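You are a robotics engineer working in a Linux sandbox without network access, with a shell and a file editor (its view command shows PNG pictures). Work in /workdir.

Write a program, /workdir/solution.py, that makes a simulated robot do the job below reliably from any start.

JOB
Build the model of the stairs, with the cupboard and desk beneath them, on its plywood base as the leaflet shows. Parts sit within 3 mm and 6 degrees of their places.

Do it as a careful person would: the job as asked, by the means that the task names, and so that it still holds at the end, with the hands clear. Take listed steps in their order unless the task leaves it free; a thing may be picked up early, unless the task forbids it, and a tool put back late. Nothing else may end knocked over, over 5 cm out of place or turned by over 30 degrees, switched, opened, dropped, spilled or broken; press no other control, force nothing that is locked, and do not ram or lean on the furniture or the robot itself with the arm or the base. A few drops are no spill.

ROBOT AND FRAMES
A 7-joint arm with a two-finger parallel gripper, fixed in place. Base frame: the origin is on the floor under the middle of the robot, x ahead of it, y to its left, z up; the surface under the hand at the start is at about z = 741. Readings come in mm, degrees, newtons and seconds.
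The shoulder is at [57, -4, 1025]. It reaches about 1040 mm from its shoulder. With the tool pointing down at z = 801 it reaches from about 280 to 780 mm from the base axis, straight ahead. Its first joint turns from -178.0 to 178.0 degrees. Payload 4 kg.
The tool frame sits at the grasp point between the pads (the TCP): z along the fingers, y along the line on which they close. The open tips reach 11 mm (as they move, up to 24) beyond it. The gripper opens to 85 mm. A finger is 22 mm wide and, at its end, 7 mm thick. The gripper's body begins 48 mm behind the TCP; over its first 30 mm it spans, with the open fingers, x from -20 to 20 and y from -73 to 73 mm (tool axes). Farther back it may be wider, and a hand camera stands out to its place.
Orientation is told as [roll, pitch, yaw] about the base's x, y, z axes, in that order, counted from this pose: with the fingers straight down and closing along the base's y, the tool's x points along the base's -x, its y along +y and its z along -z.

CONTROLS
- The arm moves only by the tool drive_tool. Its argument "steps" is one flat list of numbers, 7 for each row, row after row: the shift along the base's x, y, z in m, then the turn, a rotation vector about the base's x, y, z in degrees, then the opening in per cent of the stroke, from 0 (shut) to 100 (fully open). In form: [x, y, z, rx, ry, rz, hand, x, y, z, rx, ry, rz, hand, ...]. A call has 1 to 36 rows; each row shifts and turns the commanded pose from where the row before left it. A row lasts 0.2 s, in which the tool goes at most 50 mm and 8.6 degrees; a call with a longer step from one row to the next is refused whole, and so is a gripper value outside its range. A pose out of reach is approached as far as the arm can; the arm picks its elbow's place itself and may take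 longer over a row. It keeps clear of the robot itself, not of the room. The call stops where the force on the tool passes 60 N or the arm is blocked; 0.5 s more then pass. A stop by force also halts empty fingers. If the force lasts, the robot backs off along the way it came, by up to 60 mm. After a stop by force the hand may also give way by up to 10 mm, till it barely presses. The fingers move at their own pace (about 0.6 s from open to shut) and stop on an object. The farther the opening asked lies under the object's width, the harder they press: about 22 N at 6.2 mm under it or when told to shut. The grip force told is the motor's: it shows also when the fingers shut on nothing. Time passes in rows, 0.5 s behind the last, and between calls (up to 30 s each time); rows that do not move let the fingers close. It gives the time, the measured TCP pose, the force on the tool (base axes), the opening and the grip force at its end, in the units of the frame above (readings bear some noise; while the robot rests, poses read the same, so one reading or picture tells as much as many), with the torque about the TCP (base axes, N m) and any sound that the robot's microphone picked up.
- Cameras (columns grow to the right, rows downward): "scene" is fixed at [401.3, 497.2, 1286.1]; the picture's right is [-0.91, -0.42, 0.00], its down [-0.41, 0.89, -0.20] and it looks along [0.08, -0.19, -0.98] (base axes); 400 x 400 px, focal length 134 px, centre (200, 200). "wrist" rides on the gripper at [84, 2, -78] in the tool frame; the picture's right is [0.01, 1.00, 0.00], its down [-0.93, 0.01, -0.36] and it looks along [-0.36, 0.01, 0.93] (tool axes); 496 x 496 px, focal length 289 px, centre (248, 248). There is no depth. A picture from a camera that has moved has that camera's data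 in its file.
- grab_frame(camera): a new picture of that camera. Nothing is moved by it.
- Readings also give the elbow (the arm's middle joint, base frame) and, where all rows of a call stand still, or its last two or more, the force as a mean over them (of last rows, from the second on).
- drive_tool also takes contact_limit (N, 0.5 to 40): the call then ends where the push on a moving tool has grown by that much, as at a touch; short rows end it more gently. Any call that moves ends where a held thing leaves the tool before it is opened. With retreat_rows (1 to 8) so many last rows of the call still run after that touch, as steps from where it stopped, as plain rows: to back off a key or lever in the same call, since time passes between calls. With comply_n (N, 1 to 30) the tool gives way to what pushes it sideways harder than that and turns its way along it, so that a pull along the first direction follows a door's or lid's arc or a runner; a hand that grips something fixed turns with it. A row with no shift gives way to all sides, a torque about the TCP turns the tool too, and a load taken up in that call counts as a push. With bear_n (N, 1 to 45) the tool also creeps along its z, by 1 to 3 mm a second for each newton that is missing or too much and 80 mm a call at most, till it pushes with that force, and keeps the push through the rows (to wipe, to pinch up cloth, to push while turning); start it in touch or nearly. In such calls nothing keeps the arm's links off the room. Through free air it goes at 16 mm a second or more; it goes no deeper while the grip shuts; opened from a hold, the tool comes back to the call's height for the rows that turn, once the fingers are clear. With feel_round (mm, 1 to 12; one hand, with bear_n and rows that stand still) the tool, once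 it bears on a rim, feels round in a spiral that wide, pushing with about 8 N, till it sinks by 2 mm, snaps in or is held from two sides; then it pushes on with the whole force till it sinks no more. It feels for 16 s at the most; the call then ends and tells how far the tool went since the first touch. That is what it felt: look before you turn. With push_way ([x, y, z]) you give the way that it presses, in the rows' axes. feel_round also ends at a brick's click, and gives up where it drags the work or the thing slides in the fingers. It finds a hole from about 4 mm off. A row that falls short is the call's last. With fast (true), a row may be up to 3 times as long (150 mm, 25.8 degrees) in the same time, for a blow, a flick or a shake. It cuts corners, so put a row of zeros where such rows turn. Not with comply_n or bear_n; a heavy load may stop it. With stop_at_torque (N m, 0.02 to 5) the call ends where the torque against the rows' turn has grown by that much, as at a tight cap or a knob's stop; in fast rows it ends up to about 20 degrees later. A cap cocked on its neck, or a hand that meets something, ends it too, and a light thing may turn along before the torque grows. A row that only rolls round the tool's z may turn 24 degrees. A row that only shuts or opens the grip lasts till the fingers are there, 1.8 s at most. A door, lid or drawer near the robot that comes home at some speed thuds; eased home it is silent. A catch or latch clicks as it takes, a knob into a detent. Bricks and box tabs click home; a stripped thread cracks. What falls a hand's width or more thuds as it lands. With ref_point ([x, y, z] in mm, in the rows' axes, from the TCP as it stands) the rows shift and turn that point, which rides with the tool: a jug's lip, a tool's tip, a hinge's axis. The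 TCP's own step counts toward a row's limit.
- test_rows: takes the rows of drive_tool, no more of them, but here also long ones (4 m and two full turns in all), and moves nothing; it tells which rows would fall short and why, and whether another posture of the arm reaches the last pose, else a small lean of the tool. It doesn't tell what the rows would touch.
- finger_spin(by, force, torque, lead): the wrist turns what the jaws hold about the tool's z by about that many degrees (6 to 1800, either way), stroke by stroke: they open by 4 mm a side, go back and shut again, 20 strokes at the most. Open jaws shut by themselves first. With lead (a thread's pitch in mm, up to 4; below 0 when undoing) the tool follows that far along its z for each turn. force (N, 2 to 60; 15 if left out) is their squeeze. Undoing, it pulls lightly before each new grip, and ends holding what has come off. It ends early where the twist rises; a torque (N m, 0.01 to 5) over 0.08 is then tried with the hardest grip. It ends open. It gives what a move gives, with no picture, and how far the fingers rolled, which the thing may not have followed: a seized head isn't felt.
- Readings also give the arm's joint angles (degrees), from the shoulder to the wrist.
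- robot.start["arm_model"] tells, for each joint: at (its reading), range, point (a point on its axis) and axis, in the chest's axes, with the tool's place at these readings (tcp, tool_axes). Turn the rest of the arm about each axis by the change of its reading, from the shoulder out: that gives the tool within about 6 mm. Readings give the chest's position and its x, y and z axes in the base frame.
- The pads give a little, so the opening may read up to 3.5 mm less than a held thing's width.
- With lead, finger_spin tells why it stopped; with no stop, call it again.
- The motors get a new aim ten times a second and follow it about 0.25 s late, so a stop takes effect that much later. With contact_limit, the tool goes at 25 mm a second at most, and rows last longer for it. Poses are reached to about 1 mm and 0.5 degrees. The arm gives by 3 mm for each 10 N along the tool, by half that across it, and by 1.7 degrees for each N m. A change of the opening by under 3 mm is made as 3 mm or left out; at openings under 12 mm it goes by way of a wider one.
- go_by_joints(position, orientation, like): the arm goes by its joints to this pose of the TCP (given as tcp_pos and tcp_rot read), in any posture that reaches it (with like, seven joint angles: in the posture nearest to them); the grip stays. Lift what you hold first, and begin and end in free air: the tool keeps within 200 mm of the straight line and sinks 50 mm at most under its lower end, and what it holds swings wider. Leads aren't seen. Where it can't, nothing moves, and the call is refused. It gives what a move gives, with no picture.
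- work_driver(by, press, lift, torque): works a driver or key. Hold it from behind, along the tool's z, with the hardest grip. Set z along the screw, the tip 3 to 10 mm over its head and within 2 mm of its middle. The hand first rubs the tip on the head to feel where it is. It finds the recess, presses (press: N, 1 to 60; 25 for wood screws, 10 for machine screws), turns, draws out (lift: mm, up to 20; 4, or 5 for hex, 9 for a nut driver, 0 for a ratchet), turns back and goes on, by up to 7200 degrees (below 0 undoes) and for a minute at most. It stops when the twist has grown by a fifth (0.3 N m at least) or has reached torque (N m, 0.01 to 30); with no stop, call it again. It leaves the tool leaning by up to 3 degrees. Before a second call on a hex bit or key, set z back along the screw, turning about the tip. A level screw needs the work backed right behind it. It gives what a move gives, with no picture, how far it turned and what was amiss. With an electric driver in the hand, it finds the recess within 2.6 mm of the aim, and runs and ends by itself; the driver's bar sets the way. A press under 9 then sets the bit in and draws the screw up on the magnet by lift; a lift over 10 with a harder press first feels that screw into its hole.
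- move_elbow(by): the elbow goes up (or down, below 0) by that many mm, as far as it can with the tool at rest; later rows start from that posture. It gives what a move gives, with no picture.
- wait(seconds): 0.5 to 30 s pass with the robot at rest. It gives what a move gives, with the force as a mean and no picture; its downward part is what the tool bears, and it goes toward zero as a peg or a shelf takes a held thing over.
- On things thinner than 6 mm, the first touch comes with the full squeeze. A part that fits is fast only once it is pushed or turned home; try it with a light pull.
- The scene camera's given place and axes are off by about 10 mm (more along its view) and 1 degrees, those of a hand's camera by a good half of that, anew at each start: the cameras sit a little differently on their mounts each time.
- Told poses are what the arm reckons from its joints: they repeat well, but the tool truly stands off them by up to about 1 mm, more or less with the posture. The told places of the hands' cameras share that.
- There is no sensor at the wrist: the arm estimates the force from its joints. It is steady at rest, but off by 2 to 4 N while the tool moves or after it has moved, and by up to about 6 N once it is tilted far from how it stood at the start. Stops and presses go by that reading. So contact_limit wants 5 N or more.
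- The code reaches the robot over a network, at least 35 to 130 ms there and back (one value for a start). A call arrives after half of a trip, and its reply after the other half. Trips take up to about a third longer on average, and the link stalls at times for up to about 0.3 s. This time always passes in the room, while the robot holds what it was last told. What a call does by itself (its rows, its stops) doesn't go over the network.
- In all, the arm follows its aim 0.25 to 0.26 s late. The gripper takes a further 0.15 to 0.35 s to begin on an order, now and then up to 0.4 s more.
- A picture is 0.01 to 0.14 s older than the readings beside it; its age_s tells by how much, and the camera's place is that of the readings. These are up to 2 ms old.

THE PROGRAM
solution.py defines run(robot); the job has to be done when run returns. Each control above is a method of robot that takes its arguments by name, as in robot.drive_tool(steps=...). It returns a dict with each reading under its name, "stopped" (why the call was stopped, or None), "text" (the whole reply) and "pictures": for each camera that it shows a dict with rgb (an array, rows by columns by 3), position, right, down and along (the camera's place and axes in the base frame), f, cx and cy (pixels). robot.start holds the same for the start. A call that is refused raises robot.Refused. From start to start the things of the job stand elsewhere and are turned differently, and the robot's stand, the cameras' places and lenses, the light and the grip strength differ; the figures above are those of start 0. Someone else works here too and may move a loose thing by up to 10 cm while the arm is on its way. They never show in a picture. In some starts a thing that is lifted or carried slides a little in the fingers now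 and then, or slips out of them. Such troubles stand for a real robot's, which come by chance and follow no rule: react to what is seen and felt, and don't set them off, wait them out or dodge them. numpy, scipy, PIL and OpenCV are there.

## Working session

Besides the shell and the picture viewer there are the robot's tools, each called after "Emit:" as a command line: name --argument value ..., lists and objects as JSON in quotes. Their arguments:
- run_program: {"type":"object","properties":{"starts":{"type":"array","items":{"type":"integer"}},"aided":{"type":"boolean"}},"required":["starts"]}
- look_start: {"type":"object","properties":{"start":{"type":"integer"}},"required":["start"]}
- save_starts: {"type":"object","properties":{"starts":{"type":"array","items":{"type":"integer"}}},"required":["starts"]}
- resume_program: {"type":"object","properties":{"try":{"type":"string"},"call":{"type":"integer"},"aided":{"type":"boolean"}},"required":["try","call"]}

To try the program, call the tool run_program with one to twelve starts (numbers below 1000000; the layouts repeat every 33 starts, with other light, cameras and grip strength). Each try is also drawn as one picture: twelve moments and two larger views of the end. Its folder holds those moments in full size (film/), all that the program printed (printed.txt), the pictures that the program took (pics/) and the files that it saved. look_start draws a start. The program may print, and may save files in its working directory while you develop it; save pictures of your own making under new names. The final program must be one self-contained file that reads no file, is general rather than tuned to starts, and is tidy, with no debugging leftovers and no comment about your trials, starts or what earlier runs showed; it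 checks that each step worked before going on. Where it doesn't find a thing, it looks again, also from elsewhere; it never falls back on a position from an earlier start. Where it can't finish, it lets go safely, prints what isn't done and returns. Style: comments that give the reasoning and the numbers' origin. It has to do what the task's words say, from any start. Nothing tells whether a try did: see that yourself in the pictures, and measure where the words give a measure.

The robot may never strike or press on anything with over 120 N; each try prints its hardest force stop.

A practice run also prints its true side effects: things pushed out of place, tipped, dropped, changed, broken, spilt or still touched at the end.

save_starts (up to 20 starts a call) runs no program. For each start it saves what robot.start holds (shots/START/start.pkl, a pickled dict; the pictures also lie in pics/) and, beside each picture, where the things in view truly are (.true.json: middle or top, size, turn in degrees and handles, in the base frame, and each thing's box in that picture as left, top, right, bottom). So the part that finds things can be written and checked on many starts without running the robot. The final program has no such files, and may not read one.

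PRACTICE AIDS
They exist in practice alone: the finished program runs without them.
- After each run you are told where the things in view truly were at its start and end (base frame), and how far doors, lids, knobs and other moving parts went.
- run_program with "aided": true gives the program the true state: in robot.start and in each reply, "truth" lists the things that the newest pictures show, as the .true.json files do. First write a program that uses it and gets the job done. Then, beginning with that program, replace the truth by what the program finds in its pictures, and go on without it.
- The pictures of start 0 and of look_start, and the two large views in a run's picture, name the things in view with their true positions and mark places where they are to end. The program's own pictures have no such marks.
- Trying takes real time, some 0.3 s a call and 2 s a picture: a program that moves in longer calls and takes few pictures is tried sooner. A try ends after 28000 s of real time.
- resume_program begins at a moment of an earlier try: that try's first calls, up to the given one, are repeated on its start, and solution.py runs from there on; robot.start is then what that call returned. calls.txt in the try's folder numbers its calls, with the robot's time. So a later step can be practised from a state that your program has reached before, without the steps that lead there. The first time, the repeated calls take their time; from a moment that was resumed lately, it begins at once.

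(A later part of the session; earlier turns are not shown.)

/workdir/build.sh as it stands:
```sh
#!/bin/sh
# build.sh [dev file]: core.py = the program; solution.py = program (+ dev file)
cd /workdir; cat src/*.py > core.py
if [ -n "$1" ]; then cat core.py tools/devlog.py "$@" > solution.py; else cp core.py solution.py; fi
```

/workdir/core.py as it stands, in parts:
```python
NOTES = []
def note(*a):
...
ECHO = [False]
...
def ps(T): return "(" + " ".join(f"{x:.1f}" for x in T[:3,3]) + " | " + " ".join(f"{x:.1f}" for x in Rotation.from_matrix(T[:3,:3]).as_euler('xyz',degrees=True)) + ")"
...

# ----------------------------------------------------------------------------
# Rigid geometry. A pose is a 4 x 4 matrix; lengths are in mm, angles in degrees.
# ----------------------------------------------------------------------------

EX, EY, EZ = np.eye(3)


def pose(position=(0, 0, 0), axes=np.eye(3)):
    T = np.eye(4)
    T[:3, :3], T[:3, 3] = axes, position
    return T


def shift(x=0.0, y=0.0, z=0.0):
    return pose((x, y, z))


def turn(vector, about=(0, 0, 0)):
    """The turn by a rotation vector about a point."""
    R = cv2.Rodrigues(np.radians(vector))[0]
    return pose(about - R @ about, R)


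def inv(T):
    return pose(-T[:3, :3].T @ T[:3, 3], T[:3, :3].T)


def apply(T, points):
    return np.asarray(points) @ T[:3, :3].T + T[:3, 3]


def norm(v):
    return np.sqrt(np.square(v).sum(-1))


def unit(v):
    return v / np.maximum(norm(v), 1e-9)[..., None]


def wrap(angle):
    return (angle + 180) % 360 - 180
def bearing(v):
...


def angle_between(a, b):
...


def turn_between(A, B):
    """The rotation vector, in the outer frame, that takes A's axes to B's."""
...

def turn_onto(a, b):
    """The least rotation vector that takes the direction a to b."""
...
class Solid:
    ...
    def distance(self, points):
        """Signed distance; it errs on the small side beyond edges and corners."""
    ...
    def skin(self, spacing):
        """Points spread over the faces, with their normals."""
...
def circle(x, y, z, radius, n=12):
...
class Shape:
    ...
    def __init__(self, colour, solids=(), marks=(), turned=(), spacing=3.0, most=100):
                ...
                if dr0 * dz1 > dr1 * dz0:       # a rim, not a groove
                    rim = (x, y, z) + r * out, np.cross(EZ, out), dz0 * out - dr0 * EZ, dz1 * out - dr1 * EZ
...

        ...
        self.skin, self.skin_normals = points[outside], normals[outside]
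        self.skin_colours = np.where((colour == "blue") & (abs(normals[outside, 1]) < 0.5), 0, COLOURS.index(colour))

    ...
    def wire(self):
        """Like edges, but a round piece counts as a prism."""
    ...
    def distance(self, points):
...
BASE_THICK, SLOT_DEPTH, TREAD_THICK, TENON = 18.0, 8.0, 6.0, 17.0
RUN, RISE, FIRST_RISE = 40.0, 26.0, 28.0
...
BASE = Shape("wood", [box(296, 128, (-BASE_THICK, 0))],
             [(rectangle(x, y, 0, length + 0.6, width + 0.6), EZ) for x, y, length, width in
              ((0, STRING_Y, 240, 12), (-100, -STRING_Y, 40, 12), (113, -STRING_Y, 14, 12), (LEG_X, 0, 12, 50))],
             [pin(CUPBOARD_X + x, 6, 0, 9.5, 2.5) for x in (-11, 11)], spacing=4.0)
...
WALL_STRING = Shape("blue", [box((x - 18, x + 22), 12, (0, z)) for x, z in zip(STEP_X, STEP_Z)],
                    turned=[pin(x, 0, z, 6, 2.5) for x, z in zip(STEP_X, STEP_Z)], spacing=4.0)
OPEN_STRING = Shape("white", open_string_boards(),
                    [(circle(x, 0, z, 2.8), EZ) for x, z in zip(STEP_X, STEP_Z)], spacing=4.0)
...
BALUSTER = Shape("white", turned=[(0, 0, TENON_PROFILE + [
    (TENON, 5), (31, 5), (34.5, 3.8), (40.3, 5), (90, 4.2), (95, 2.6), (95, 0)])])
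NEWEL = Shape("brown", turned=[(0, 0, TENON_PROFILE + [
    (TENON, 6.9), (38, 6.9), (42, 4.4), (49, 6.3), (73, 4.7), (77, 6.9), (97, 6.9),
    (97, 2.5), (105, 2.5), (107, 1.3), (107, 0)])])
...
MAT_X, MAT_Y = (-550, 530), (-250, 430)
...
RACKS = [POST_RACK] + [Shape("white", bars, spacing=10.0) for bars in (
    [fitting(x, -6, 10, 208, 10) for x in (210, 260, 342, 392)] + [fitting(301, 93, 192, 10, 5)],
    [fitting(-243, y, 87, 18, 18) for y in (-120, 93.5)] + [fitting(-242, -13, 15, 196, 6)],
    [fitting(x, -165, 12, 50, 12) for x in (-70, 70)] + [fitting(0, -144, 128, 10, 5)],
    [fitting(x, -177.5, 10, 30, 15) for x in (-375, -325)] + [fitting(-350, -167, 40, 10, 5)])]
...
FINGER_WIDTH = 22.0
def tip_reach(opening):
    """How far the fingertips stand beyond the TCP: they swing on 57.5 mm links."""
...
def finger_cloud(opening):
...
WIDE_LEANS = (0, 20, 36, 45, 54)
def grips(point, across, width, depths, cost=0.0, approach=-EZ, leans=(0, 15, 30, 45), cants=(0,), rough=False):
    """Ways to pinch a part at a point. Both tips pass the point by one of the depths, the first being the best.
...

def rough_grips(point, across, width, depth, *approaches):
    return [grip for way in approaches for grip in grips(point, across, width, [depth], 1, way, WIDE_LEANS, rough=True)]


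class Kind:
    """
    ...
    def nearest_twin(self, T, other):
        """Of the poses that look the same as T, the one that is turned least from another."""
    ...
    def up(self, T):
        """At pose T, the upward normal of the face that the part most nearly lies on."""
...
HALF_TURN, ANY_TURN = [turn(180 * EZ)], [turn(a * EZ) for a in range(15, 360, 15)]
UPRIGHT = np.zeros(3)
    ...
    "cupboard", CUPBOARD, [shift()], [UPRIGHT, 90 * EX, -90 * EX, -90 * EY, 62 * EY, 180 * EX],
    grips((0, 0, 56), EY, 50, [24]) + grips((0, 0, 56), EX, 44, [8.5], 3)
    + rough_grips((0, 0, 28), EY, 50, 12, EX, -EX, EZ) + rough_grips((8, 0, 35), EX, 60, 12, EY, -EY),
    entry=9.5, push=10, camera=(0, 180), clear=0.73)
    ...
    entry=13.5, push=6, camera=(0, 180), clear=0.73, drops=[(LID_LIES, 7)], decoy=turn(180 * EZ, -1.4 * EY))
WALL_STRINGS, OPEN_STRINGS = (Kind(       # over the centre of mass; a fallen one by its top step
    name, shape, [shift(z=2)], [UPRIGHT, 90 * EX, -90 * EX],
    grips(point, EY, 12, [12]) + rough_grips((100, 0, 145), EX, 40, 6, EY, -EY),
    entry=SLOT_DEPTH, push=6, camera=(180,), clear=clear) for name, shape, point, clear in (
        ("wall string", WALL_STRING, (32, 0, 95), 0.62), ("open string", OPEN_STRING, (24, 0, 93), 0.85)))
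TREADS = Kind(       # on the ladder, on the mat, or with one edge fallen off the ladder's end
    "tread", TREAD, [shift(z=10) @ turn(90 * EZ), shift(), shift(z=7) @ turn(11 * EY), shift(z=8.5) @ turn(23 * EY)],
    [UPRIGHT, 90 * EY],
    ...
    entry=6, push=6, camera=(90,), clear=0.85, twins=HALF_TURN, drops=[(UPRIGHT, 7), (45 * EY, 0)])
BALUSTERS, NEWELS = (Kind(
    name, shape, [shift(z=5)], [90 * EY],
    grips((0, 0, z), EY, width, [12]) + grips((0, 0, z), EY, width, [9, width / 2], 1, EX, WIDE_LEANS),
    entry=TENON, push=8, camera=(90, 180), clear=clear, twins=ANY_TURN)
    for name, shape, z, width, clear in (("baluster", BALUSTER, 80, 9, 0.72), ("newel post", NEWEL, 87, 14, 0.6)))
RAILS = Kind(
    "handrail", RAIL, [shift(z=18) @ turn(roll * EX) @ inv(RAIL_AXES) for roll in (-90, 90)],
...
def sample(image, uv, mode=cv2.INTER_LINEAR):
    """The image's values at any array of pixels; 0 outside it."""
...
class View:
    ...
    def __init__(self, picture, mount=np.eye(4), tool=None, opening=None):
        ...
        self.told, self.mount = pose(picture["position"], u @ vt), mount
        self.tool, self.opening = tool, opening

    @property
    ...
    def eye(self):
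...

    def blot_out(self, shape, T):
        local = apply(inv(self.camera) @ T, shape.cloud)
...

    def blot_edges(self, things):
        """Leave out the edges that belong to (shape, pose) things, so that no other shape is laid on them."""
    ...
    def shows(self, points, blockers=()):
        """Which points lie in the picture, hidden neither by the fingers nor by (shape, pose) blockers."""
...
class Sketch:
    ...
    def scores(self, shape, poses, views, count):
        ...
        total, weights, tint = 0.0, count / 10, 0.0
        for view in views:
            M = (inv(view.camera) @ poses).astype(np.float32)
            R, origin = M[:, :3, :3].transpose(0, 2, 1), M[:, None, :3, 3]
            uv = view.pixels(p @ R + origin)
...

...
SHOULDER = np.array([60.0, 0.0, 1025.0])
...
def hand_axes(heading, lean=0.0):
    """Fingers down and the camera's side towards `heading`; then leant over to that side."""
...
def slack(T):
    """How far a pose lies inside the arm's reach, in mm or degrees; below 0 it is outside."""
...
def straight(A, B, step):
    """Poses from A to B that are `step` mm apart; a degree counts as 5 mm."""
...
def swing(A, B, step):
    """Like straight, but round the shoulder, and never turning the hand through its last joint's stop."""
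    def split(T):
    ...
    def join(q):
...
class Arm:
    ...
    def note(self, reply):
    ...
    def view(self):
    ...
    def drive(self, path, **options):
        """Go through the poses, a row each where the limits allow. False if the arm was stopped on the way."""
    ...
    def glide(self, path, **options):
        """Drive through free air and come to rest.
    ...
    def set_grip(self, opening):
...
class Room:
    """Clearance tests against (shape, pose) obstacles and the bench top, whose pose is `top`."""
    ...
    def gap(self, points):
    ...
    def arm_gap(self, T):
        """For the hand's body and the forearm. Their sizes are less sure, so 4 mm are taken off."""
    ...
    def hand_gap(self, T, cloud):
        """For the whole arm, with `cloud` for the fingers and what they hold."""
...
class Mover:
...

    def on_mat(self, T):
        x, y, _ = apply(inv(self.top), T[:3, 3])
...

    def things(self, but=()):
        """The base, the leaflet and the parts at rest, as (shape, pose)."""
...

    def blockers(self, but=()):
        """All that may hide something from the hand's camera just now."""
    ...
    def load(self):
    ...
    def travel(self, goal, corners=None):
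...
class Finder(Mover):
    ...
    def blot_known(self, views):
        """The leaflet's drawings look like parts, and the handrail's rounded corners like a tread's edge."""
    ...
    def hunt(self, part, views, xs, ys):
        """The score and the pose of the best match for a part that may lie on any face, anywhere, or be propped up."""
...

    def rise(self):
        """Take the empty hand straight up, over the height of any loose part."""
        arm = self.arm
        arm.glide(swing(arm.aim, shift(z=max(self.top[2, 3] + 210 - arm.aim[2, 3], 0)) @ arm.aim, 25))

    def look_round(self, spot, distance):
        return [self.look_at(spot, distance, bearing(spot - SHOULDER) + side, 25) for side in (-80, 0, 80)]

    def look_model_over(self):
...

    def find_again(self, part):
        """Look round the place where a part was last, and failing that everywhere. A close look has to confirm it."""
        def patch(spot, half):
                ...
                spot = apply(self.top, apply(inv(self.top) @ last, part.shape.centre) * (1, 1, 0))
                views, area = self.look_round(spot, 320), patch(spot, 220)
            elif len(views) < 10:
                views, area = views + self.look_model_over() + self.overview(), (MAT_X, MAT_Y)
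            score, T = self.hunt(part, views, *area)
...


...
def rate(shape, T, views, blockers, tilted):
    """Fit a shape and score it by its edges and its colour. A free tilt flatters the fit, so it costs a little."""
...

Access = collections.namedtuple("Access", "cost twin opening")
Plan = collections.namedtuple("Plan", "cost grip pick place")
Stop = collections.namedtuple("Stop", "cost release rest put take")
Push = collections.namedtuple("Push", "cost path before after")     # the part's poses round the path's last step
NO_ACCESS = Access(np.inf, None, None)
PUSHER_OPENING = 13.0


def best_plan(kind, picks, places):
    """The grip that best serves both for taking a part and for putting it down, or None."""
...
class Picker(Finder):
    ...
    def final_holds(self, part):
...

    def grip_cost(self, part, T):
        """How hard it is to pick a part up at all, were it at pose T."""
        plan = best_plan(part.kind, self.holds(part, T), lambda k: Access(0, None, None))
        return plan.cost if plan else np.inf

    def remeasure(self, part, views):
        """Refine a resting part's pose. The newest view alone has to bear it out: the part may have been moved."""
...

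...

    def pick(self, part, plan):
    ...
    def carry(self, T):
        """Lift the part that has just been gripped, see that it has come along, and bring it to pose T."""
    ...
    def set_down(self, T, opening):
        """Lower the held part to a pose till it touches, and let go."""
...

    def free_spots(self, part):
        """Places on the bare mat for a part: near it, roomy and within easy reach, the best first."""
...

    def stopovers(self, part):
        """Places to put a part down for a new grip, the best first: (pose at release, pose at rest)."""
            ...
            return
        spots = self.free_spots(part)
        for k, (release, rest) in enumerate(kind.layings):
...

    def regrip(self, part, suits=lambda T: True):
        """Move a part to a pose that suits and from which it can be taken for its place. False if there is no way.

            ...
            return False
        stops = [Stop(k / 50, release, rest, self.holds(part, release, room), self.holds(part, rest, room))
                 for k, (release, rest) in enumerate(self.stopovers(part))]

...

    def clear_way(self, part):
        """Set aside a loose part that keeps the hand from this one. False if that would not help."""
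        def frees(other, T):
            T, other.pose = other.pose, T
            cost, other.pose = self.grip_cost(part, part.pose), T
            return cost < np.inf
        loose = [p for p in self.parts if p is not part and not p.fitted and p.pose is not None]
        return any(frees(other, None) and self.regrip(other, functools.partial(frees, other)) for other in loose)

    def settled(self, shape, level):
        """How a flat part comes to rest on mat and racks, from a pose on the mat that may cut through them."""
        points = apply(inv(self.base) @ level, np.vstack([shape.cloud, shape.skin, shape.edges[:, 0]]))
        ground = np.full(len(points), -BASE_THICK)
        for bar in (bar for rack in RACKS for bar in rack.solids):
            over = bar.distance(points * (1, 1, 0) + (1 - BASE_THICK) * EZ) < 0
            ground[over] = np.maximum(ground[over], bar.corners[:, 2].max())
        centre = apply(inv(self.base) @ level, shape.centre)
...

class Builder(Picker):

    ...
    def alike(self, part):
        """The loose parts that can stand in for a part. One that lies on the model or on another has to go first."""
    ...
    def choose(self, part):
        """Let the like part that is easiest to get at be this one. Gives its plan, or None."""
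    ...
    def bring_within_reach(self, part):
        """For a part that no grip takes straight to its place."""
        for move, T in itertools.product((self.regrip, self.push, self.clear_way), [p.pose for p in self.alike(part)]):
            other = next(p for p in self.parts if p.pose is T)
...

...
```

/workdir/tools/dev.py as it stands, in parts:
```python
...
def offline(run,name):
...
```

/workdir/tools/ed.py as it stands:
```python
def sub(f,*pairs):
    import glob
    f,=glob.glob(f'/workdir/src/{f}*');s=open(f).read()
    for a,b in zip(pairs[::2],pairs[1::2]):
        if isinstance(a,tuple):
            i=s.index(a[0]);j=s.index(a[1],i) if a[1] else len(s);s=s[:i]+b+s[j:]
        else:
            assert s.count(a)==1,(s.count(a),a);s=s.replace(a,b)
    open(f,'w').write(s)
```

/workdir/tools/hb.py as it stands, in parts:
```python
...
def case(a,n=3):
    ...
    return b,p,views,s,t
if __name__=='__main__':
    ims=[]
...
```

```bash
cd /workdir/tools; python3 - <<'E'
from ed import sub
sub('10','''        self.skin_colours =''','''        self.balance = self.skin.mean(0)       # the centre of mass, near enough
        self.skin_colours =''')
sub('25','''def rough_grips(point, across, width, depth, *approaches):
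    return [grip for way in approaches for grip in grips(point, across, width, [depth], 1, way, WIDE_LEANS, rough=True)]
''','''def rough_grips(point, across, width, depth, *approaches, cost=1.0, leans=WIDE_LEANS):
    return [grip for way in approaches for grip in grips(point, across, width, [depth], cost, way, leans, rough=True)]


def post_grips(z, width, *elsewhere):
    """Near the top, from above or from the side. A fallen post may have to be taken elsewhere: (z, width)."""
    return grips((0, 0, z), EY, width, [12]) + grips((0, 0, z), EY, width, [9, width / 2], 1, EX, WIDE_LEANS) + [
        grip for z, width in elsewhere for grip in rough_grips((0, 0, z), EY, width, 4, EX, cost=3, leans=(0, 25, 50))]


def string_grips(point, *elsewhere):
    """Over the centre of mass. A fallen string is stood up by its top step, and shifted by (point, across, width)."""
    return grips(point, EY, 12, [12]) + [
        grip for z in (145, 153) for grip in rough_grips((100, 0, z), EX, 40, 6, EY, -EY, cost=(z - 141) / 4)] + [
        grip for hold in elsewhere for grip in rough_grips(*hold, 5, EY, -EY, cost=4, leans=(0, 20, 40))]
''',
'''    grips((0, 0, 56), EY, 50, [24]) + grips((0, 0, 56), EX, 44, [8.5], 3)
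''','''    [grip for d in (0, -12, 12) for grip in
     grips((d, 0, 56), EY, 50, [24, 17, 11], abs(d) / 6) + grips((0, d, 56), EX, 44, [8.5], 3 + abs(d) / 6)]
''',
('WALL_STRINGS, OPEN_STRINGS = ','TREADS = Kind'),'''WALL_STRINGS, OPEN_STRINGS = (Kind(
    name, shape, [shift(z=2)], [UPRIGHT, 90 * EX, -90 * EX], holds, entry=SLOT_DEPTH, push=6, camera=(180,), clear=clear)
    for name, shape, holds, clear in (
        ("wall string", WALL_STRING, string_grips((32, 0, 95), ((-50, 0, 27), EZ, 54)), 0.62),
        ("open string", OPEN_STRING, string_grips((24, 0, 93), ((113, 0, 60), EX, 14), ((113, 0, 20), EX, 14),
                                                  ((-94, 0, 14), EZ, 28)), 0.85)))
''',
('BALUSTERS, NEWELS = ','RAILS = Kind'),'''BALUSTERS, NEWELS = (Kind(
    name, shape, [shift(z=5)], [90 * EY], holds, entry=TENON, push=8, camera=(90, 180), clear=clear, twins=ANY_TURN)
    for name, shape, holds, clear in (
        ("baluster", BALUSTER, post_grips(80, 9, (24, 10), (50, 10), (92, 8.6), (5, 5)), 0.72),
        ("newel post", NEWEL, post_grips(87, 14, (28, 14), (55, 12.6), (5, 5)), 0.6)))
''')
sub('70','''        for view in views:
            view.blot_edges(self.blockers())''','''        for view in views:
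            view.unblot()
            view.blot_edges(self.blockers())''',
('    def rise(self','    def look_round'),'''    def rise(self):
        """Take the empty hand up over the height of any loose part: straight up, unless something overhangs it."""
        arm, room, cloud = self.arm, self.room([self.handled]), self.load()
        lift = max(self.top[2, 3] + 210 - arm.aim[2, 3], 0)
        ways = [swing(arm.aim, pose(lift * way) @ arm.aim, 25) for way in (EZ, -arm.aim[:3, 2], *circle(0, 0, 1, 0.6, 8))]
        arm.glide(max(ways, key=lambda way: min(2, *(room.hand_gap(T, cloud) for T in way))))

''',
'''    def find_again(self, part):''','''    def refresh(self, views, xs, ys):
        """A part that falls or is pushed may shift its loose neighbours. Follow those that the views show."""
        for part in [p for p in self.parts if p.pose is not None and not p.fitted]:
            was, part.pose = part.pose, None
            self.blot_known(views)
            if sum(view.shows(apply(was, part.shape.skin), self.blockers()).mean() for view in views) > 1.5:
                score, T = rate(part.shape, was, views, self.blockers(), True)
                if score < 0.6 * part.kind.clear:
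                    score, T = self.hunt(part, views, xs, ys)
                if score > 0.75 * part.kind.clear and norm(apply(T - was, part.shape.centre)) > 2:
                    note("refreshed", part.kind.name, score, ps(inv(self.top) @ was), ps(inv(self.top) @ T))
                    was = part.kind.nearest_twin(T, was)
            part.pose = was

    def find_again(self, part):''',
'''                views, area = self.look_round(spot, 320), patch(spot, 220)
''','''                views, area = self.look_round(spot, 320), patch(spot, 220)
                self.refresh(views, *area)
''')
sub('30','''        self.tool, self.opening = tool, opening
''','''        self.tool, self.opening = tool, opening
''',
'''    def blot_out(self''','''    def unblot(self):
        vars(self).pop("free", None)

    def blot_out(self''')
s=open('/workdir/src/80_hands.py').read()
i=s.index('    def clear_way(self')
open('/workdir/src/80_hands.py','w').write(s[:i].replace('''Push = collections.namedtuple("Push", "cost path before after")     # the part's poses round the path's last step
''','').replace('PUSHER_OPENING = 13.0\n','')+'''    def clear_way(self, part):
        """Set aside one of the one or two loose parts that keep the hand from this one. False if that would not help."""
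        def frees(others, T=None):
            """With the first of the others at pose T and the rest gone."""
            obstacles = self.room([part, *others]).obstacles + ([] if T is None else [(others[0].shape, T)])
            return self.grip_cost(part, part.pose, Room(obstacles, self.top)) < np.inf
        loose = [p for p in self.parts if p is not part and not p.fitted and p.pose is not None]
        near = [p for p in loose if norm((p.pose - part.pose)[:3, 3]) < p.shape.radius + 200]
        for count in (1, 2) if frees(near) else ():
            for others in itertools.permutations(near, count):
                if frees(others) and self.regrip(others[0], functools.partial(frees, others)):
                    return True
        return False


''')
sub('80','''    def grip_cost(self, part, T):''','''    def grip_cost(self, part, T, room=None):''','self.holds(part, T), lambda','self.holds(part, T, room), lambda')
open('/workdir/src/85_nudge.py','w').write('''# ----------------------------------------------------------------------------
# Nudging a part that lies where no grip fits, with the fingers nearly shut.
# ----------------------------------------------------------------------------

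# motions take the part, step by step, to `after`. A pusher has to be `aside` of its middle; None if none can do it.
Slide = collections.namedtuple("Slide", "cost name way aside motions before after")
NUDGE_OPENING = 13.0


class Nudger(Picker):

    def settled(self, shape, level):
        """How a part comes to rest on mat, racks and base, from a pose on the mat that may cut through them."""
        points = apply(inv(self.base) @ level, np.vstack([shape.cloud, shape.skin, shape.edges[:, 0]]))
        ground = np.full(len(points), -BASE_THICK)
        for bar in (bar for fixed in RACKS + [BASE] for bar in fixed.opaque):
            over = bar.distance(points * (1, 1, 0) + (1 - BASE_THICK) * EZ) < -0.7
            ground[over] = np.maximum(ground[over], bar.corners[:, 2].max())
        centre = apply(inv(self.base) @ level, shape.balance)
        arms = np.c_[np.ones(len(points)), (points - centre)[:, :2]]
        tips = [(-0.5, 0.5) if shape.flat_sided else (0, 0)] * 2
        lift, dx, dy = linprog([1, 0, 0], -arms, points[:, 2] - ground, bounds=[(None, None)] + tips).x
        return self.base @ shift(z=lift) @ turn(np.degrees([dy, -dx, 0]), centre) @ inv(self.base) @ level

    def slides(self, room, part):
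        """Ways for a part to slide, roll or turn along which it meets nothing.

        A push through the middle goes straight. One at a distance y from it also turns the part, by y / r**2
        a millimetre, where r is the part's mean radius (the usual model of sliding with friction).
        """
        shape, T = part.shape, part.pose
        points, centre, spin = apply(T, shape.cloud), apply(T, shape.balance), np.degrees((0.55 * shape.radius) ** -2)
        level = turn(turn_onto(part.kind.up(T), EZ), centre) @ T
        level = shift(z=-room.height(apply(level, shape.corners))) @ level
        others = Room([thing for thing in room.obstacles if thing[0] not in RACKS + [BASE]], self.top)
        least, sunk = min(others.gap(points) - 0.5, 5), min(room.gap(points), 0) - 0.5
        stride, axis = 10 if shape.flat_sided else 5, min(level[:3, :3].T, key=lambda axis: abs(axis[2]))
        for side, share in itertools.product(range(0, 360, 45), (0, -0.6, 0.6, None)):
            middle = pose(centre) @ turn((bearing(axis) + side) * EZ)
            if share is None and side < 90:
                aside, step = None, turn((10 if side else -10) * EZ)
            elif share is not None and side % 90 == 0:
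                aside = share * apply(inv(middle), points)[:, 1].max()
                step = shift(x=stride) @ turn(-stride * aside * spin * EZ)
            elif share == 0 and shape.flat_sided:
                aside, step = None, shift(x=stride)
            else:
                continue
            step, motions, after = middle @ step @ inv(middle), [np.eye(4)], T
            for n in range(1, 6 if share else 19):
                motions, before = motions + [step @ motions[-1]], after
                after = self.settled(shape, motions[-1] @ level)
                if apply(after - before, shape.balance)[2] > 2 or others.gap(apply(after, shape.cloud)) < least:
                    after = step @ before       # it cannot lie down there, but may still be propped up
                    if room.gap(apply(after, shape.cloud)) < sunk:
                        break
                if self.off_mat(after) > self.off_mat(before) + 1:
                    break
                if n in (2, 3, 4, 6, 9, 13, 18):
                    # Where a part is turned or ends propped up, the outcome is less sure.
                    doubt = (share != 0) + angle_between(part.kind.up(after), EZ) / 10
                    name = round(bearing(middle[:2, 0]) / 45) % 8, share
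                    yield Slide(n / 5 + doubt, name, middle, aside, motions, before, after)

    def fingertips(self, way):
        """The tool's poses, with the fingertips at the origin of `way`, in which the hand may nudge; upright first."""
        outward = np.cross(unit((way[:3, 3] - SHOULDER) * (1, 1, 0)), EZ)
        tilts = [outward * a for a in (0, 10, 20, 30, 40)]
        tilts += [way[:3, :3] @ v * a for a in (15, 30, 45) for v in circle(0, 0, 0, 1, 8)]
        return [pose(way[:3, 3]) @ turn(tilt) @ hand_axes(bearing(way[:2, 0]) + quarter) @ shift(z=-tip_reach(NUDGE_OPENING))
                for tilt in tilts for quarter in (180, 0, 90, 270)]

    def push_paths(self, room, part, slide):
        """The tool's paths that would bring a slide about by pushing on the part's side."""
        fingers, ahead = finger_cloud(NUDGE_OPENING), slide.way[:3, 0]
        if slide.aside is None or part.kind.up(part.pose) @ ahead < -0.15:       # it would ride up
            return
        local = apply(inv(slide.way) @ part.pose, part.shape.cloud)
        near = local[abs(local[:, 1] - slide.aside) < FINGER_WIDTH / 2]
        edge = near[near[:, 0] < near[:, 0].min() + 4].min(0)
        start = slide.way @ shift(edge[0], slide.aside + np.sign(slide.aside) * FINGER_WIDTH / 2, edge[2])
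        foot, way_in = room.height(start[None, :3, 3]), np.vstack([fingers - back * EZ for back in (0, 15, 35)])
        for tool, height in itertools.product(self.fingertips(start), (max(foot - 3, 0), foot + 1.5)):
            tool = shift(z=height - room.height(apply(tool, fingers))) @ tool
            while slack(tool) > 0 and part.shape.distance(apply(inv(part.pose) @ tool, way_in)).min() < 2.5:
                tool = pose(-1.5 * ahead) @ tool
            yield [tool @ shift(z=-35), tool] + [pose((M @ start - start)[:3, 3] + 3.5 * ahead) @ tool for M in slide.motions]

    def drag_paths(self, room, part, slide):
        """The tool's paths that would bring a slide about by pressing on a low, level part: the pads grip better than the mat."""
        shape, fingers, ahead = part.shape, finger_cloud(NUDGE_OPENING), slide.way[:3, 0]
        top = apply(part.pose, shape.corners)[:, 2].max()
        if slide.aside or top > self.top[2, 3] + 36 or angle_between(part.kind.up(part.pose), EZ) > 9:
            return
        rolls = not shape.flat_sided and slide.aside == 0 and abs(part.pose[:3, 2] @ ahead) < 0.5
        offsets = (-8, -3, 2, 5, 8) if rolls else (0, 6, 12)
        for tool, offset in itertools.product(self.fingertips(slide.way), offsets):
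            tips = apply(tool, fingers)
            tips = tips[tips[:, 2] < tips[:, 2].min() + 0.6]
            if slack(tool) > -15 and not (rolls and np.ptp(tips @ ahead) < 20 or rolls and abs(tool[:3, 0] @ ahead) < 0.9):
                tool = pose((slide.way[:3, 3] - tips.mean(0) + offset * ahead) * (1, 1, 0) + (top - tips[:, 2].min()) * EZ) @ tool
                for _ in range(15):
                    tool = shift(z=-np.clip(shape.distance(apply(inv(part.pose) @ tool, fingers)).min(), 0, shape.flat_sided)) @ tool
                # A post that rolls goes half as far as the fingers.
                yield [shift(z=25) @ tool] + [(M @ M if rolls else M) @ tool for M in slide.motions]

    def plan_nudge(self, part, surely):
        """The best (slide, path, whether it is a drag) or None. Unless it has to help surely, it need only ease things."""
        room, fingers, best = self.room([part]), finger_cloud(NUDGE_OPENING), (np.inf, None)

        def outlook(slide):
            if surely:        # best if it is enough even when it falls a step short
                cost = self.grip_cost(part, slide.after)
                return cost if np.isinf(cost) else np.clip(self.grip_cost(part, slide.before), cost, cost + 3)
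            strain = abs(norm((slide.after[:3, 3] - SHOULDER)[:2]) - 550) / 20
            return 2 + strain + Room.ENOUGH - room.gap(apply(shift(z=12) @ slide.after, part.shape.cloud))

        def free(path):
            return all(slack(T) > 0 for T in path) and all(room.gap(apply(T, fingers)) > 0.5 and room.arm_gap(T) > 1 for T in path)
        for slide in sorted(self.slides(room, part), key=lambda slide: slide.cost):
            for drag, paths in enumerate((self.push_paths, self.drag_paths)):
                cost = slide.cost + drag / 2 + self.tries[slide.name, drag] ** 2 * (0.3 if surely else 4)
                path = cost + 2 < best[0] and next(filter(free, paths(room, part, slide)), None)
                if path:
                    best = min(best, (cost + outlook(slide), (slide, path, drag)), key=lambda option: option[0])
        return best[1]

    def nudge(self, part, surely=True):
        """Push or drag a part to where it can be gripped. False if there is no way to."""
        arm, plan = self.arm, self.plan_nudge(part, surely)
        if plan is None:
            return False
        (slide, (above, start, *path), drag), self.handled = plan, part
        note("slide", surely, "DRAG" if drag else "push", slide.name, len(slide.motions) - 1, ps(inv(self.top) @ part.pose), ps(inv(self.top) @ slide.after), ps(inv(self.top) @ start))
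        self.tries[slide.name, drag] += 1
        arm.set_grip(NUDGE_OPENING)
        self.travel(above)
        self.remeasure(part, [arm.view()])
        arm.drive(straight(above, shift(z=-6 * drag) @ start, 2 if drag else 5), contact_limit=5 if drag else 8)
        short = (arm.tool - start)[2, 3]
        if short < 2.5:
            press = shift(z=drag * (short - 2.5))       # some 6 N
            arm.drive([press @ T for T in [start] * drag + path], contact_limit=15)
        note(" slid", short, arm.force, ps(inv(path[-1]) @ arm.tool), arm.stopped)
        clear = pose((0, 0, 5) if drag else -4 * slide.way[:3, 0]) @ arm.aim
        arm.glide([arm.aim, clear, clear, pose((above - start)[:3, 3]) @ clear])
        part.pose = slide.after
        self.find_again(part)
        return True


''')
sub('60',('    def on_mat(self','    def things('),'''    def off_mat(self, T):
        """How far a place lies outside the part of the mat where things are safe to leave."""
        place = apply(inv(self.top), T[:3, 3])[:2]
        return norm(place - place.clip((MAT_X[0] + 40, MAT_Y[0] + 30), (MAT_X[1] - 40, MAT_Y[1] - 100)))

''')
sub('90','class Builder(Picker)','class Builder(Nudger)',
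'''        for move, T in itertools.product((self.regrip, self.push, self.clear_way), [p.pose for p in self.alike(part)]):''',
'''        moves = self.regrip, self.nudge, self.clear_way, functools.partial(self.nudge, surely=False)
        for move, T in itertools.product(moves, [p.pose for p in self.alike(part)]):''')
E
cat > t11.py <<'E'
# offline dry run of the planner: t11.py [-v] RUN[:CKPT[:PART]] | hN (hunt case N)
from dev import *
import core
def dry(b,only=None):
    out=[]
    b.pick=b.carry=lambda *a:None;b.set_down=lambda *a:None;b.travel=lambda *a:None;b.remeasure=lambda *a:None;b.find_again=lambda p:None
    a=b.arm;a.view=lambda:None;a.drive=a.glide=lambda *x,**k:True;a.force=0;a.stopped=None
    for k,p in enumerate(b.parts):
        s='';t=time.time();b.tries.clear()
        if (only is None or k==only) and not p.fitted and b.alike(p):
            for it in range(7):
                plan=b.choose(p)
                if plan: s+=f'{plan.cost:.1f}';break
                n=len(NOTES)
                try: b.bring_within_reach(p)
                except Trouble: s+='STUCK';break
                l=[x for x in NOTES[n:] if x.startswith(('slide','stopover'))][0]
                s+='R' if l.startswith('stop') else ('' if 'True' in l else '?')+''.join(l.split()[2:6])+' '
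            else: s+='LOOP'
            out.append(f'{k}:{s}'+(f'({time.time()-t:.0f}s)' if time.time()-t>5 else ''))
        if k==only: break
        if only is None: p.pose,p.fitted=b.base@p.place,True
    return ' '.join(out)
def get(a):
    if a[0]=='h':
        import hb
        b,p,views,s,t=hb.case(hb.CASES[int(a[1:])]);p.pose=b.hunt(p,views,(s[0]-220,s[0]+220),(s[1]-220,s[1]+220))[1];return b,b.parts.index(p)
    w=a.split(':')+['0'];return offline(*w[:2])[0],int(w[2]) if len(w)>3 else None
if __name__=='__main__':
    for a in sys.argv[1:]:
        if a[0]!='-':
            b,k=get(a);ECHO[0]='-v' in sys.argv
            print(a,*([] if k is None else [b.parts[k].kind.name,ps(inv(b.top)@b.parts[k].pose)]),dry(b,k),flush=True)
E
cd ..; ./build.sh; cd tools; (timeout 570 python3 t11.py 017_start18:4r2:4 017_start18:5r2:5 017_start18:0:0 017_start19:2:2 017_start19:11:11 > /tmp/h1.txt 2>&1) & timeout 570 python3 t11.py 017_start2:15:15 017_start2:17t2:17 017_start19:14r4:14 017_start17:15:15 h19 > /tmp/h2.txt 2>&1; wait; cat /tmp/h1.txt /tmp/h2.txt
```

```text
017_start18:4r2:4 wall string (-275.9 -65.0 23.1 | -90.3 1.0 96.2) 4:push(5,0)2 push(3,0)2 push(5,0)6 push(1,0)2 DRAG(5,0)2 DRAG(4,0)2 DRAG(6,0)6 LOOP(37s)
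017_start18:5r2:5 open string (-222.6 -40.1 23.4 | 89.7 0.2 89.9) 5:push(7,0)4 push(1,0)2 push(5,0)2 push(7,0)2 push(3,0)2 push(1,0)2 push(5,0)2 LOOP(27s)
017_start18:0:0 cupboard (-349.0 198.3 0.5 | 0.2 -0.1 -152.0) 0:RRR1.7(14s)
017_start19:2:2 desk well (-337.6 40.3 -0.5 | -0.0 0.0 -74.1) 2:DRAG(3,0)4 2.6(7s)
017_start19:11:11 tread (184.8 -119.0 5.9 | 0.0 -17.9 82.8) 11:STUCK(9s)
017_start2:15:15 baluster (76.7 -103.6 5.3 | -90.9 -62.9 69.7) 15:R6.3
017_start2:17t2:17 newel post (204.3 -88.6 7.2 | -88.9 -83.5 82.7) 17:R5.8
017_start19:14r4:14 baluster (119.4 -75.6 4.8 | -103.8 -89.7 107.7) 14:R5.5
017_start17:15:15 baluster (-232.4 -10.6 5.1 | -90.5 14.9 -8.4) 15:R6.1
h19 baluster (200.5 -46.5 6.4 | 91.2 -40.8 -179.4) 15:DRAG(1,0)18 R5.9(14s)
```

```bash
cd /workdir; ls src; cd tools; cat > t24.py <<'E'
# why regrip fails: t24.py CASE
from t11 import *
for a in sys.argv[1:]:
    b,k=get(a);p=b.parts[k];kind=p.kind;room=b.room([p]);here=b.holds(p,p.pose)
    print(a,'grips',[(i,g.width,round(here(i).cost,1)) for i,g in enumerate(kind.grips) if here(i).cost<np.inf][:20])
    print(' spots',[tuple(int(x) for x in apply(inv(b.top),T[:3,3])[:2].round())+(int(norm((T[:3,3]-SHOULDER)[:2])),) for T in b.free_spots(p)[:8]])
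    fin=b.final_holds(p);C=collections.Counter()
    for rel,rest in b.stopovers(p):
        put,take=b.holds(p,rel,room),b.holds(p,rest,room);key=(tuple(int(x) for x in np.round(rel[2,:3]*10)),)
        C[key+('n',)]+=1;C[key+('put',)]+=bool(best_plan(kind,here,put));C[key+('take',)]+=bool(best_plan(kind,fin,take))
    print(' ',dict(C))
E
timeout 500 python3 t24.py 017_start18:4r2:4 017_start18:5r2:5 017_start19:11:11; python3 top.py 017_start18 017_start19
```

```text
05_dev.py
10_geometry.py
20_models.py
25_plan.py
30_vision.py
40_search.py
50_arm.py
60_bench.py
70_finder.py
80_hands.py
85_nudge.py
90_builder.py
017_start18:4r2:4 grips [(48, 40, np.float64(1.3)), (49, 40, np.float64(1.4)), (56, 40, np.float64(1.5))]
 spots []
  {}
017_start18:5r2:5 grips [(48, 14, np.float64(1.2)), (49, 14, np.float64(1.4)), (56, 28, np.float64(1.6)), (57, 28, np.float64(1.9)), (72, 14, np.float64(1.5)), (73, 14, np.float64(1.6)), (80, 14, np.float64(1.6)), (81, 14, np.float64(1.8)), (84, 28, np.float64(1.4)), (85, 28, np.float64(1.5)), (104, 14, np.float64(2.0)), (105, 14, np.float64(1.8)), (112, 14, np.float64(2.0)), (113, 14, np.float64(1.8)), (116, 28, np.float64(1.6)), (117, 28, np.float64(1.3))]
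 spots []
  {}
017_start19:11:11 grips [(364, 43, np.float64(2.7)), (365, 43, np.float64(2.8)), (378, 43, np.float64(1.6)), (379, 43, np.float64(1.5)), (422, 43, np.float64(2.0)), (423, 43, np.float64(2.2)), (424, 43, np.float64(3.4)), (425, 43, np.float64(3.2)), (468, 43, np.float64(2.9)), (469, 43, np.float64(2.7)), (482, 43, np.float64(1.5)), (483, 43, np.float64(1.7)), (496, 43, np.float64(2.7)), (497, 43, np.float64(2.8)), (510, 43, np.float64(1.6)), (511, 43, np.float64(1.5)), (514, 43, np.float64(1.4)), (515, 43, np.float64(1.8)), (516, 43, np.float64(3.0)), (517, 43, np.float64(2.6))]
 spots [(480, -110, 700), (480, -80, 723), (480, -50, 746), (480, -20, 769), (-450, -20, 766), (480, 10, 793), (-480, -20, 784), (-480, -50, 761)]
  {((0, 0, 10), 'n'): 216, ((0, 0, 10), 'put'): 90, ((0, 0, 10), 'take'): 164, ((-7, 0, 7), 'n'): 54, ((-7, 0, 7), 'put'): 0, ((-7, 0, 7), 'take'): 46, ((-10, 0, 0), 'n'): 54, ((-10, 0, 0), 'put'): 0, ((-10, 0, 0), 'take'): 0}
```

View /workdir/v/a.png

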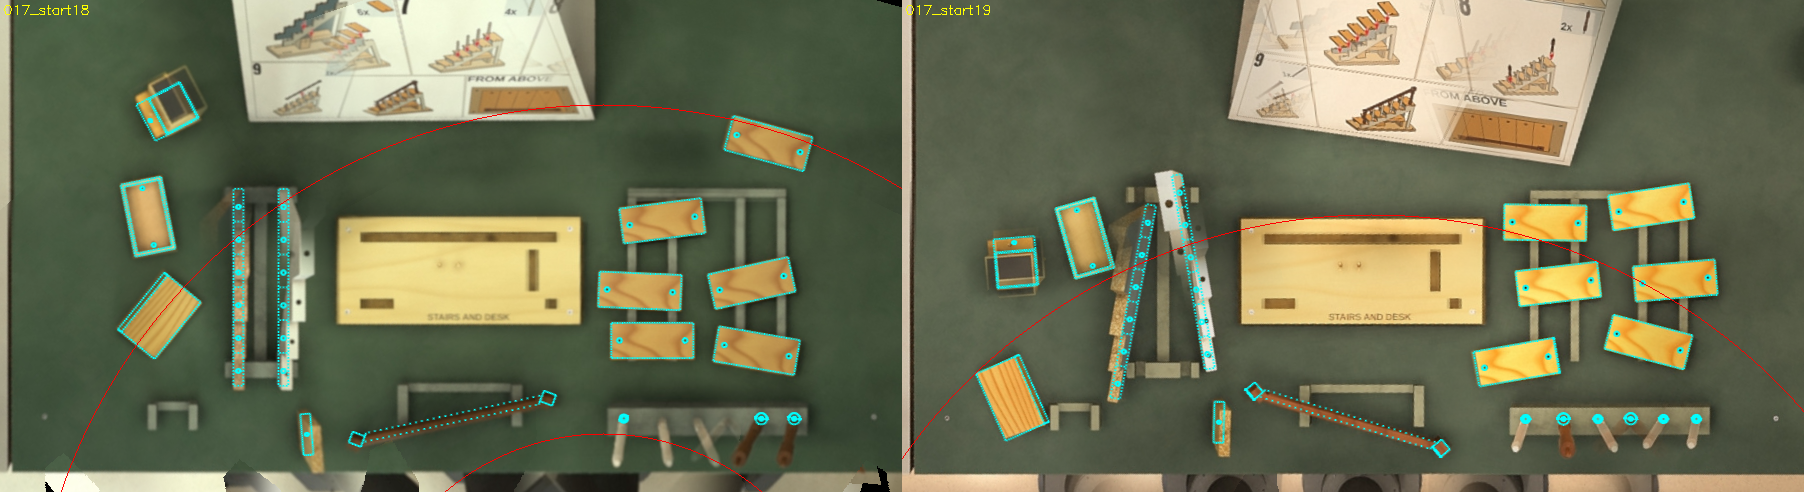

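```bash
cd /workdir/tools; python3 - <<'E'
from ed import sub
sub('80','"Access", "cost twin opening")','"Access", "cost twin opening stop", defaults=[None] * 3)',
'NO_ACCESS = Access(np.inf, None, None)','NO_ACCESS = Access(np.inf)',
('    def grip_cost(self','    def remeasure'),'''    def grip_cost(self, part, T, onward, room=None):
        """How hard it would be to pick a part up at pose T by a grip that gets it further."""
        plan = best_plan(part.kind, self.holds(part, T, room), onward)
        return plan.cost if plan else np.inf

''',
('    def free_spots(self','    def stopovers'),'''    def bare_mat(self, part):
        """A function that tells, for places in the model frame, how far it is to the nearest other thing."""
        corner, cell = np.array([MAT_X[0], MAT_Y[0]]), 3
        bare = np.zeros((np.ptp(MAT_Y) // cell, np.ptp(MAT_X) // cell), np.uint8)
        bare[8:-8, 1:-1] = 1
        for shape, T in self.blockers([part]):
            for solid in shape.solids:
                corners = (apply(inv(self.top) @ T, solid.corners)[:, :2] - corner) / cell
                cv2.fillConvexPoly(bare, cv2.convexHull(corners.round().astype(np.int32)), 0)
        distances = cell * cv2.distanceTransform(bare, cv2.DIST_L2, 5)
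        return lambda places: sample(distances, (places - corner) / cell)

''',
('        spots = self.free_spots(part)',None),'''        bare, spots = self.bare_mat(part), np.array(list(itertools.product(range(-500, 501, 10), range(-170, 220, 10), [0])))
        places = apply(self.top, spots)
        remoteness = norm(places - part.pose[:3, 3]) / 300 + (norm((places - SHOULDER)[:, :2]) / 100 - 5.2) ** 2
        for k, (release, rest) in enumerate(kind.layings):
            found = []
            for R in (turn(yaw * EZ) for yaw in range(0, 360, 15)):
                free = bare((spots[:, None] + apply(R @ rest, part.shape.wire[::2, 0]))[..., :2]).min(1)
                cost = remoteness + 40 / np.maximum(free - 6, 1e-3) + norm(turn_between(part.pose, self.top @ R @ rest)) / 180
                for _ in range(2 if k > 1 else 4):
                    n = cost.argmin()
                    found += [(cost[n], self.top @ pose(spots[n]) @ R)] * int(cost[n] < 25)
                    cost[norm(spots - spots[n]) < 90] = np.inf
            for _, T in sorted(found, key=lambda option: option[0]):
                yield T @ release, T @ rest

    def prospects(self, part, suits=lambda T: True):
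        """How a part that is held by a grip gets to its place: straight, or by way of 1, 2 or 3 stopovers that suit.

        A fallen part may need more than one, for each turns it by a quarter at most.
        """
        room, prospects = self.room([part]), [self.final_holds(part)]
        stops = [Stop(k / 50, release, rest, self.holds(part, release, room), self.holds(part, rest, room))
                 for k, (release, rest) in enumerate(self.stopovers(part))]

        def by_a_stop(onward):
            @functools.cache
            def thence(n):
                cost = self.grip_cost(part, stops[n].rest, onward, room)
                return stops[n].cost + cost if cost < np.inf and suits(stops[n].rest) else np.inf

            @functools.cache
            def access(k):
                ways = (stop.put(k)._replace(cost=stop.put(k).cost + thence(n), stop=stop)
                        for n, stop in enumerate(stops) if stop.put(k).cost < np.inf and thence(n) < np.inf)
                return min(itertools.islice(ways, 8), key=lambda way: way.cost, default=NO_ACCESS)
            return access
        for _ in range(3):
            prospects.append(by_a_stop(prospects[-1]))
        return prospects

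    def any_prospect(self, part):
        prospects = self.prospects(part)
        return lambda k: next((onward(k) for onward in prospects if onward(k).cost < np.inf), NO_ACCESS)

    def regrip(self, part, suits=lambda T: True):
        """Move a part to a pose that suits and that brings it nearer to being fitted. False if there is no way."""
        here = self.holds(part, part.pose)
        for onward in self.prospects(part, suits)[1:]:
            plan = best_plan(part.kind, here, onward)
            if plan:
                release = plan.place.stop.release @ plan.place.twin
                note("stopover", plan.cost, ps(inv(self.base) @ release))
                self.pick(part, plan)
                self.carry(shift(z=30) @ release)
                self.set_down(release, plan.place.opening)
                part.pose = plan.place.stop.rest
                return True
        return False

    def clear_way(self, part):
        """Set aside one of the one or two loose parts that keep the hand from this one. False if that would not help."""
        def frees(others, T=None):
            """With the first of the others at pose T and the rest gone."""
            obstacles = self.room([part, *others]).obstacles + ([] if T is None else [(others[0].shape, T)])
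            return self.grip_cost(part, part.pose, onward, Room(obstacles, self.top)) < np.inf
        onward, loose = self.any_prospect(part), [p for p in self.parts if not p.fitted and p.pose is not None]
        near = [p for p in loose if p is not part and norm((p.pose - part.pose)[:3, 3]) < p.shape.radius + 250]
        for count in (1, 2) if frees(near) else ():
            for others in itertools.permutations(near, count):
                if frees(others) and self.regrip(others[0], functools.partial(frees, others)):
                    return True
        return False


''',
'"cost release rest put take"','"cost release rest put"',
'self.holds(part, release, room), self.holds(part, rest, room))','self.holds(part, release, room))')
sub('85','''        room, fingers, best = self.room([part]), finger_cloud(NUDGE_OPENING), (np.inf, None)
''','''        room, fingers, best = self.room([part]), finger_cloud(NUDGE_OPENING), (np.inf, None)
        grip_cost = functools.partial(self.grip_cost, part, onward=self.any_prospect(part), room=room)
''','cost = self.grip_cost(part, slide.after)','cost = grip_cost(slide.after)','self.grip_cost(part, slide.before)','grip_cost(slide.before)')
E
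cd ..; ./build.sh; cd tools; (timeout 570 python3 t11.py -v 017_start18:4r2:4 017_start18:5r2:5 017_start18:0:0 017_start19:2:2 017_start19:11:11 > /tmp/h1.txt 2>&1) & timeout 570 python3 t11.py -v 017_start2:15:15 017_start2:17t2:17 017_start19:14r4:14 017_start17:15:15 h19 015_start0:18:18 013_start7:18:18 > /tmp/h2.txt 2>&1; wait; cat /tmp/h1.txt /tmp/h2.txt; grep stopover ../runs/015_start0/notes.txt ../runs/013_start7/notes.txt
```

```text
slide False push (1, 0.6) 3 (-275.9 -65.0 23.1 | -90.3 1.0 96.2) (-285.7 -51.9 23.1 | -90.3 1.0 79.2) (-406.0 -65.9 44.8 | 172.6 6.8 -84.2)
 slid 152.34 0 (124.7 11.3 -168.2 | 8.8 0.8 14.4) None
slide False push (7, 0) 3 (-285.7 -51.9 23.1 | -90.3 1.0 79.2) (-256.2 -57.6 23.1 | -90.3 1.0 79.2) (-421.0 -0.0 41.6 | 169.8 -17.3 170.7)
 slid 155.54 0 (20.9 -113.5 -179.4 | 17.0 6.7 -92.0) None
slide False push (3, 0) 2 (-256.2 -57.6 23.1 | -90.3 1.0 79.2) (-275.9 -53.8 23.1 | -90.3 1.0 79.2) (-241.7 -39.0 43.8 | -157.8 -20.7 -14.9)
 slid 153.38 0 (-26.1 68.2 -215.6 | -22.5 16.2 85.2) None
slide False push (7, 0.6) 2 (-275.9 -53.8 23.1 | -90.3 1.0 79.2) (-263.9 -66.5 23.1 | -90.3 1.0 69.5) (-423.4 64.2 46.0 | 162.5 -24.8 173.0)
 slid 151.15 0 (38.3 -167.7 -208.9 | 24.8 13.3 -90.3) None
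slide False DRAG (7, 0) 2 (-263.9 -66.5 23.1 | -90.3 1.0 69.5) (-245.2 -73.5 23.1 | -90.3 1.0 69.5) (-308.6 -17.9 53.4 | 180.0 -0.0 159.5)
 slid 143.74 0 (44.5 -152.5 -143.7 | 0.0 -3.9 -102.1) None
slide False DRAG (3, 0) 2 (-245.2 -73.5 23.1 | -90.3 1.0 69.5) (-263.9 -66.5 23.1 | -90.3 1.0 69.5) (-288.3 -25.5 53.4 | -180.0 0.0 -20.5)
 slid 143.73 0 (-26.2 152.5 -143.7 | 0.0 -3.9 77.9) None
slide False DRAG (6, 0) 2 (-263.9 -66.5 23.1 | -90.3 1.0 69.5) (-255.6 -84.7 23.1 | -90.3 1.0 69.5) (-308.2 -17.4 53.4 | -180.0 -0.0 114.5)
 slid 143.76 0 (-70.8 -125.8 -143.8 | 0.0 -3.9 -147.1) None
017_start18:4r2:4 wall string (-275.9 -65.0 23.1 | -90.3 1.0 96.2) 4:?push(1,0.6)3 ?push(7,0)3 ?push(3,0)2 ?push(7,0.6)2 ?DRAG(7,0)2 ?DRAG(3,0)2 ?DRAG(6,0)2 LOOP(181s)
stopover 10.46 (480.0 -60.0 -18.0 | 0.0 0.0 90.0)
017_start18:5r2:5 open string (-222.6 -40.1 23.4 | 89.7 0.2 89.9) 5:R1.7
stopover 3.82 (-50.0 -100.0 -18.0 | 0.0 0.0 0.0)
stopover 7.82 (80.0 128.0 -18.0 | 0.0 0.0 -90.0)
017_start18:0:0 cupboard (-349.0 198.3 0.5 | 0.2 -0.1 -152.0) 0:RR1.2(16s)
slide True DRAG (3, 0) 4 (-337.6 40.3 -0.5 | -0.0 0.0 -74.1) (-376.0 29.4 0.0 | 0.0 0.0 -74.1) (-358.0 37.1 31.5 | 175.8 19.6 -74.9)
 slid 63.66 0 (122.0 -452.1 -144.5 | -9.8 -17.5 -162.4) None
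017_start19:2:2 desk well (-337.6 40.3 -0.5 | -0.0 0.0 -74.1) 2:DRAG(3,0)4 2.6(19s)
017_start19:11:11 tread (184.8 -119.0 5.9 | 0.0 -17.9 82.8) 11:STUCK(11s)
stopover 13.64 (-183.8 -181.1 -13.0 | -60.0 90.0 0.0)
017_start2:15:15 baluster (76.7 -103.6 5.3 | -90.9 -62.9 69.7) 15:R6.3
stopover 10.89 (300.0 -26.5 -11.1 | 90.0 90.0 0.0)
017_start2:17t2:17 newel post (204.3 -88.6 7.2 | -88.9 -83.5 82.7) 17:R5.9
stopover 12.36 (-267.5 -170.0 -13.0 | 0.0 90.0 0.0)
017_start19:14r4:14 baluster (119.4 -75.6 4.8 | -103.8 -89.7 107.7) 14:R5.5
stopover 11.11 (-173.6 -173.6 -13.0 | -45.0 90.0 0.0)
017_start17:15:15 baluster (-232.4 -10.6 5.1 | -90.5 14.9 -8.4) 15:R6.3
slide True DRAG (3, 0) 2 (200.5 -46.5 6.4 | 91.2 -40.8 -179.4) (190.5 -46.7 5.0 | 90.0 -45.0 -178.6) (208.2 4.0 36.1 | 180.0 0.0 1.4)
 slid 199.02 0 (-171.4 53.7 -199.0 | -0.1 14.4 -88.7) None
h19 baluster (200.5 -46.5 6.4 | 91.2 -40.8 -179.4) 15:DRAG(3,0)2 7.8(19s)
stopover 9.35 (301.0 50.0 -1.2 | -142.2 -27.2 145.5)
015_start0:18:18 handrail (-30.3 -171.4 15.7 | -90.4 4.2 -50.0) 18:R2.2
stopover 12.66 (301.0 -40.0 -1.2 | -40.9 26.2 -20.9)
013_start7:18:18 handrail (-1.7 -183.1 17.9 | -90.0 0.0 -42.2) 18:R2.2
../runs/015_start0/notes.txt:stopover 9.35 0 (301.0 50.0 -1.2 | -37.8 27.2 -34.5)
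../runs/015_start0/notes.txt:stopover 8.44 0 (301.0 50.0 -1.2 | 37.8 27.2 -175.5)
../runs/015_start0/notes.txt:stopover 8.37 0 (301.0 50.0 -1.2 | -37.8 27.2 -34.5)
../runs/015_start0/notes.txt:stopover 8.42 0 (301.0 50.0 -1.2 | 37.8 27.2 -175.5)
../runs/015_start0/notes.txt:stopover 8.43 0 (301.0 50.0 -1.2 | 37.8 27.2 -175.5)
../runs/015_start0/notes.txt:stopover 8.42 0 (301.0 50.0 -1.2 | 37.8 27.2 -175.5)
../runs/013_start7/notes.txt:stopover 10.53 0 (301.0 -40.0 -1.2 | -40.9 26.2 -20.9)
```

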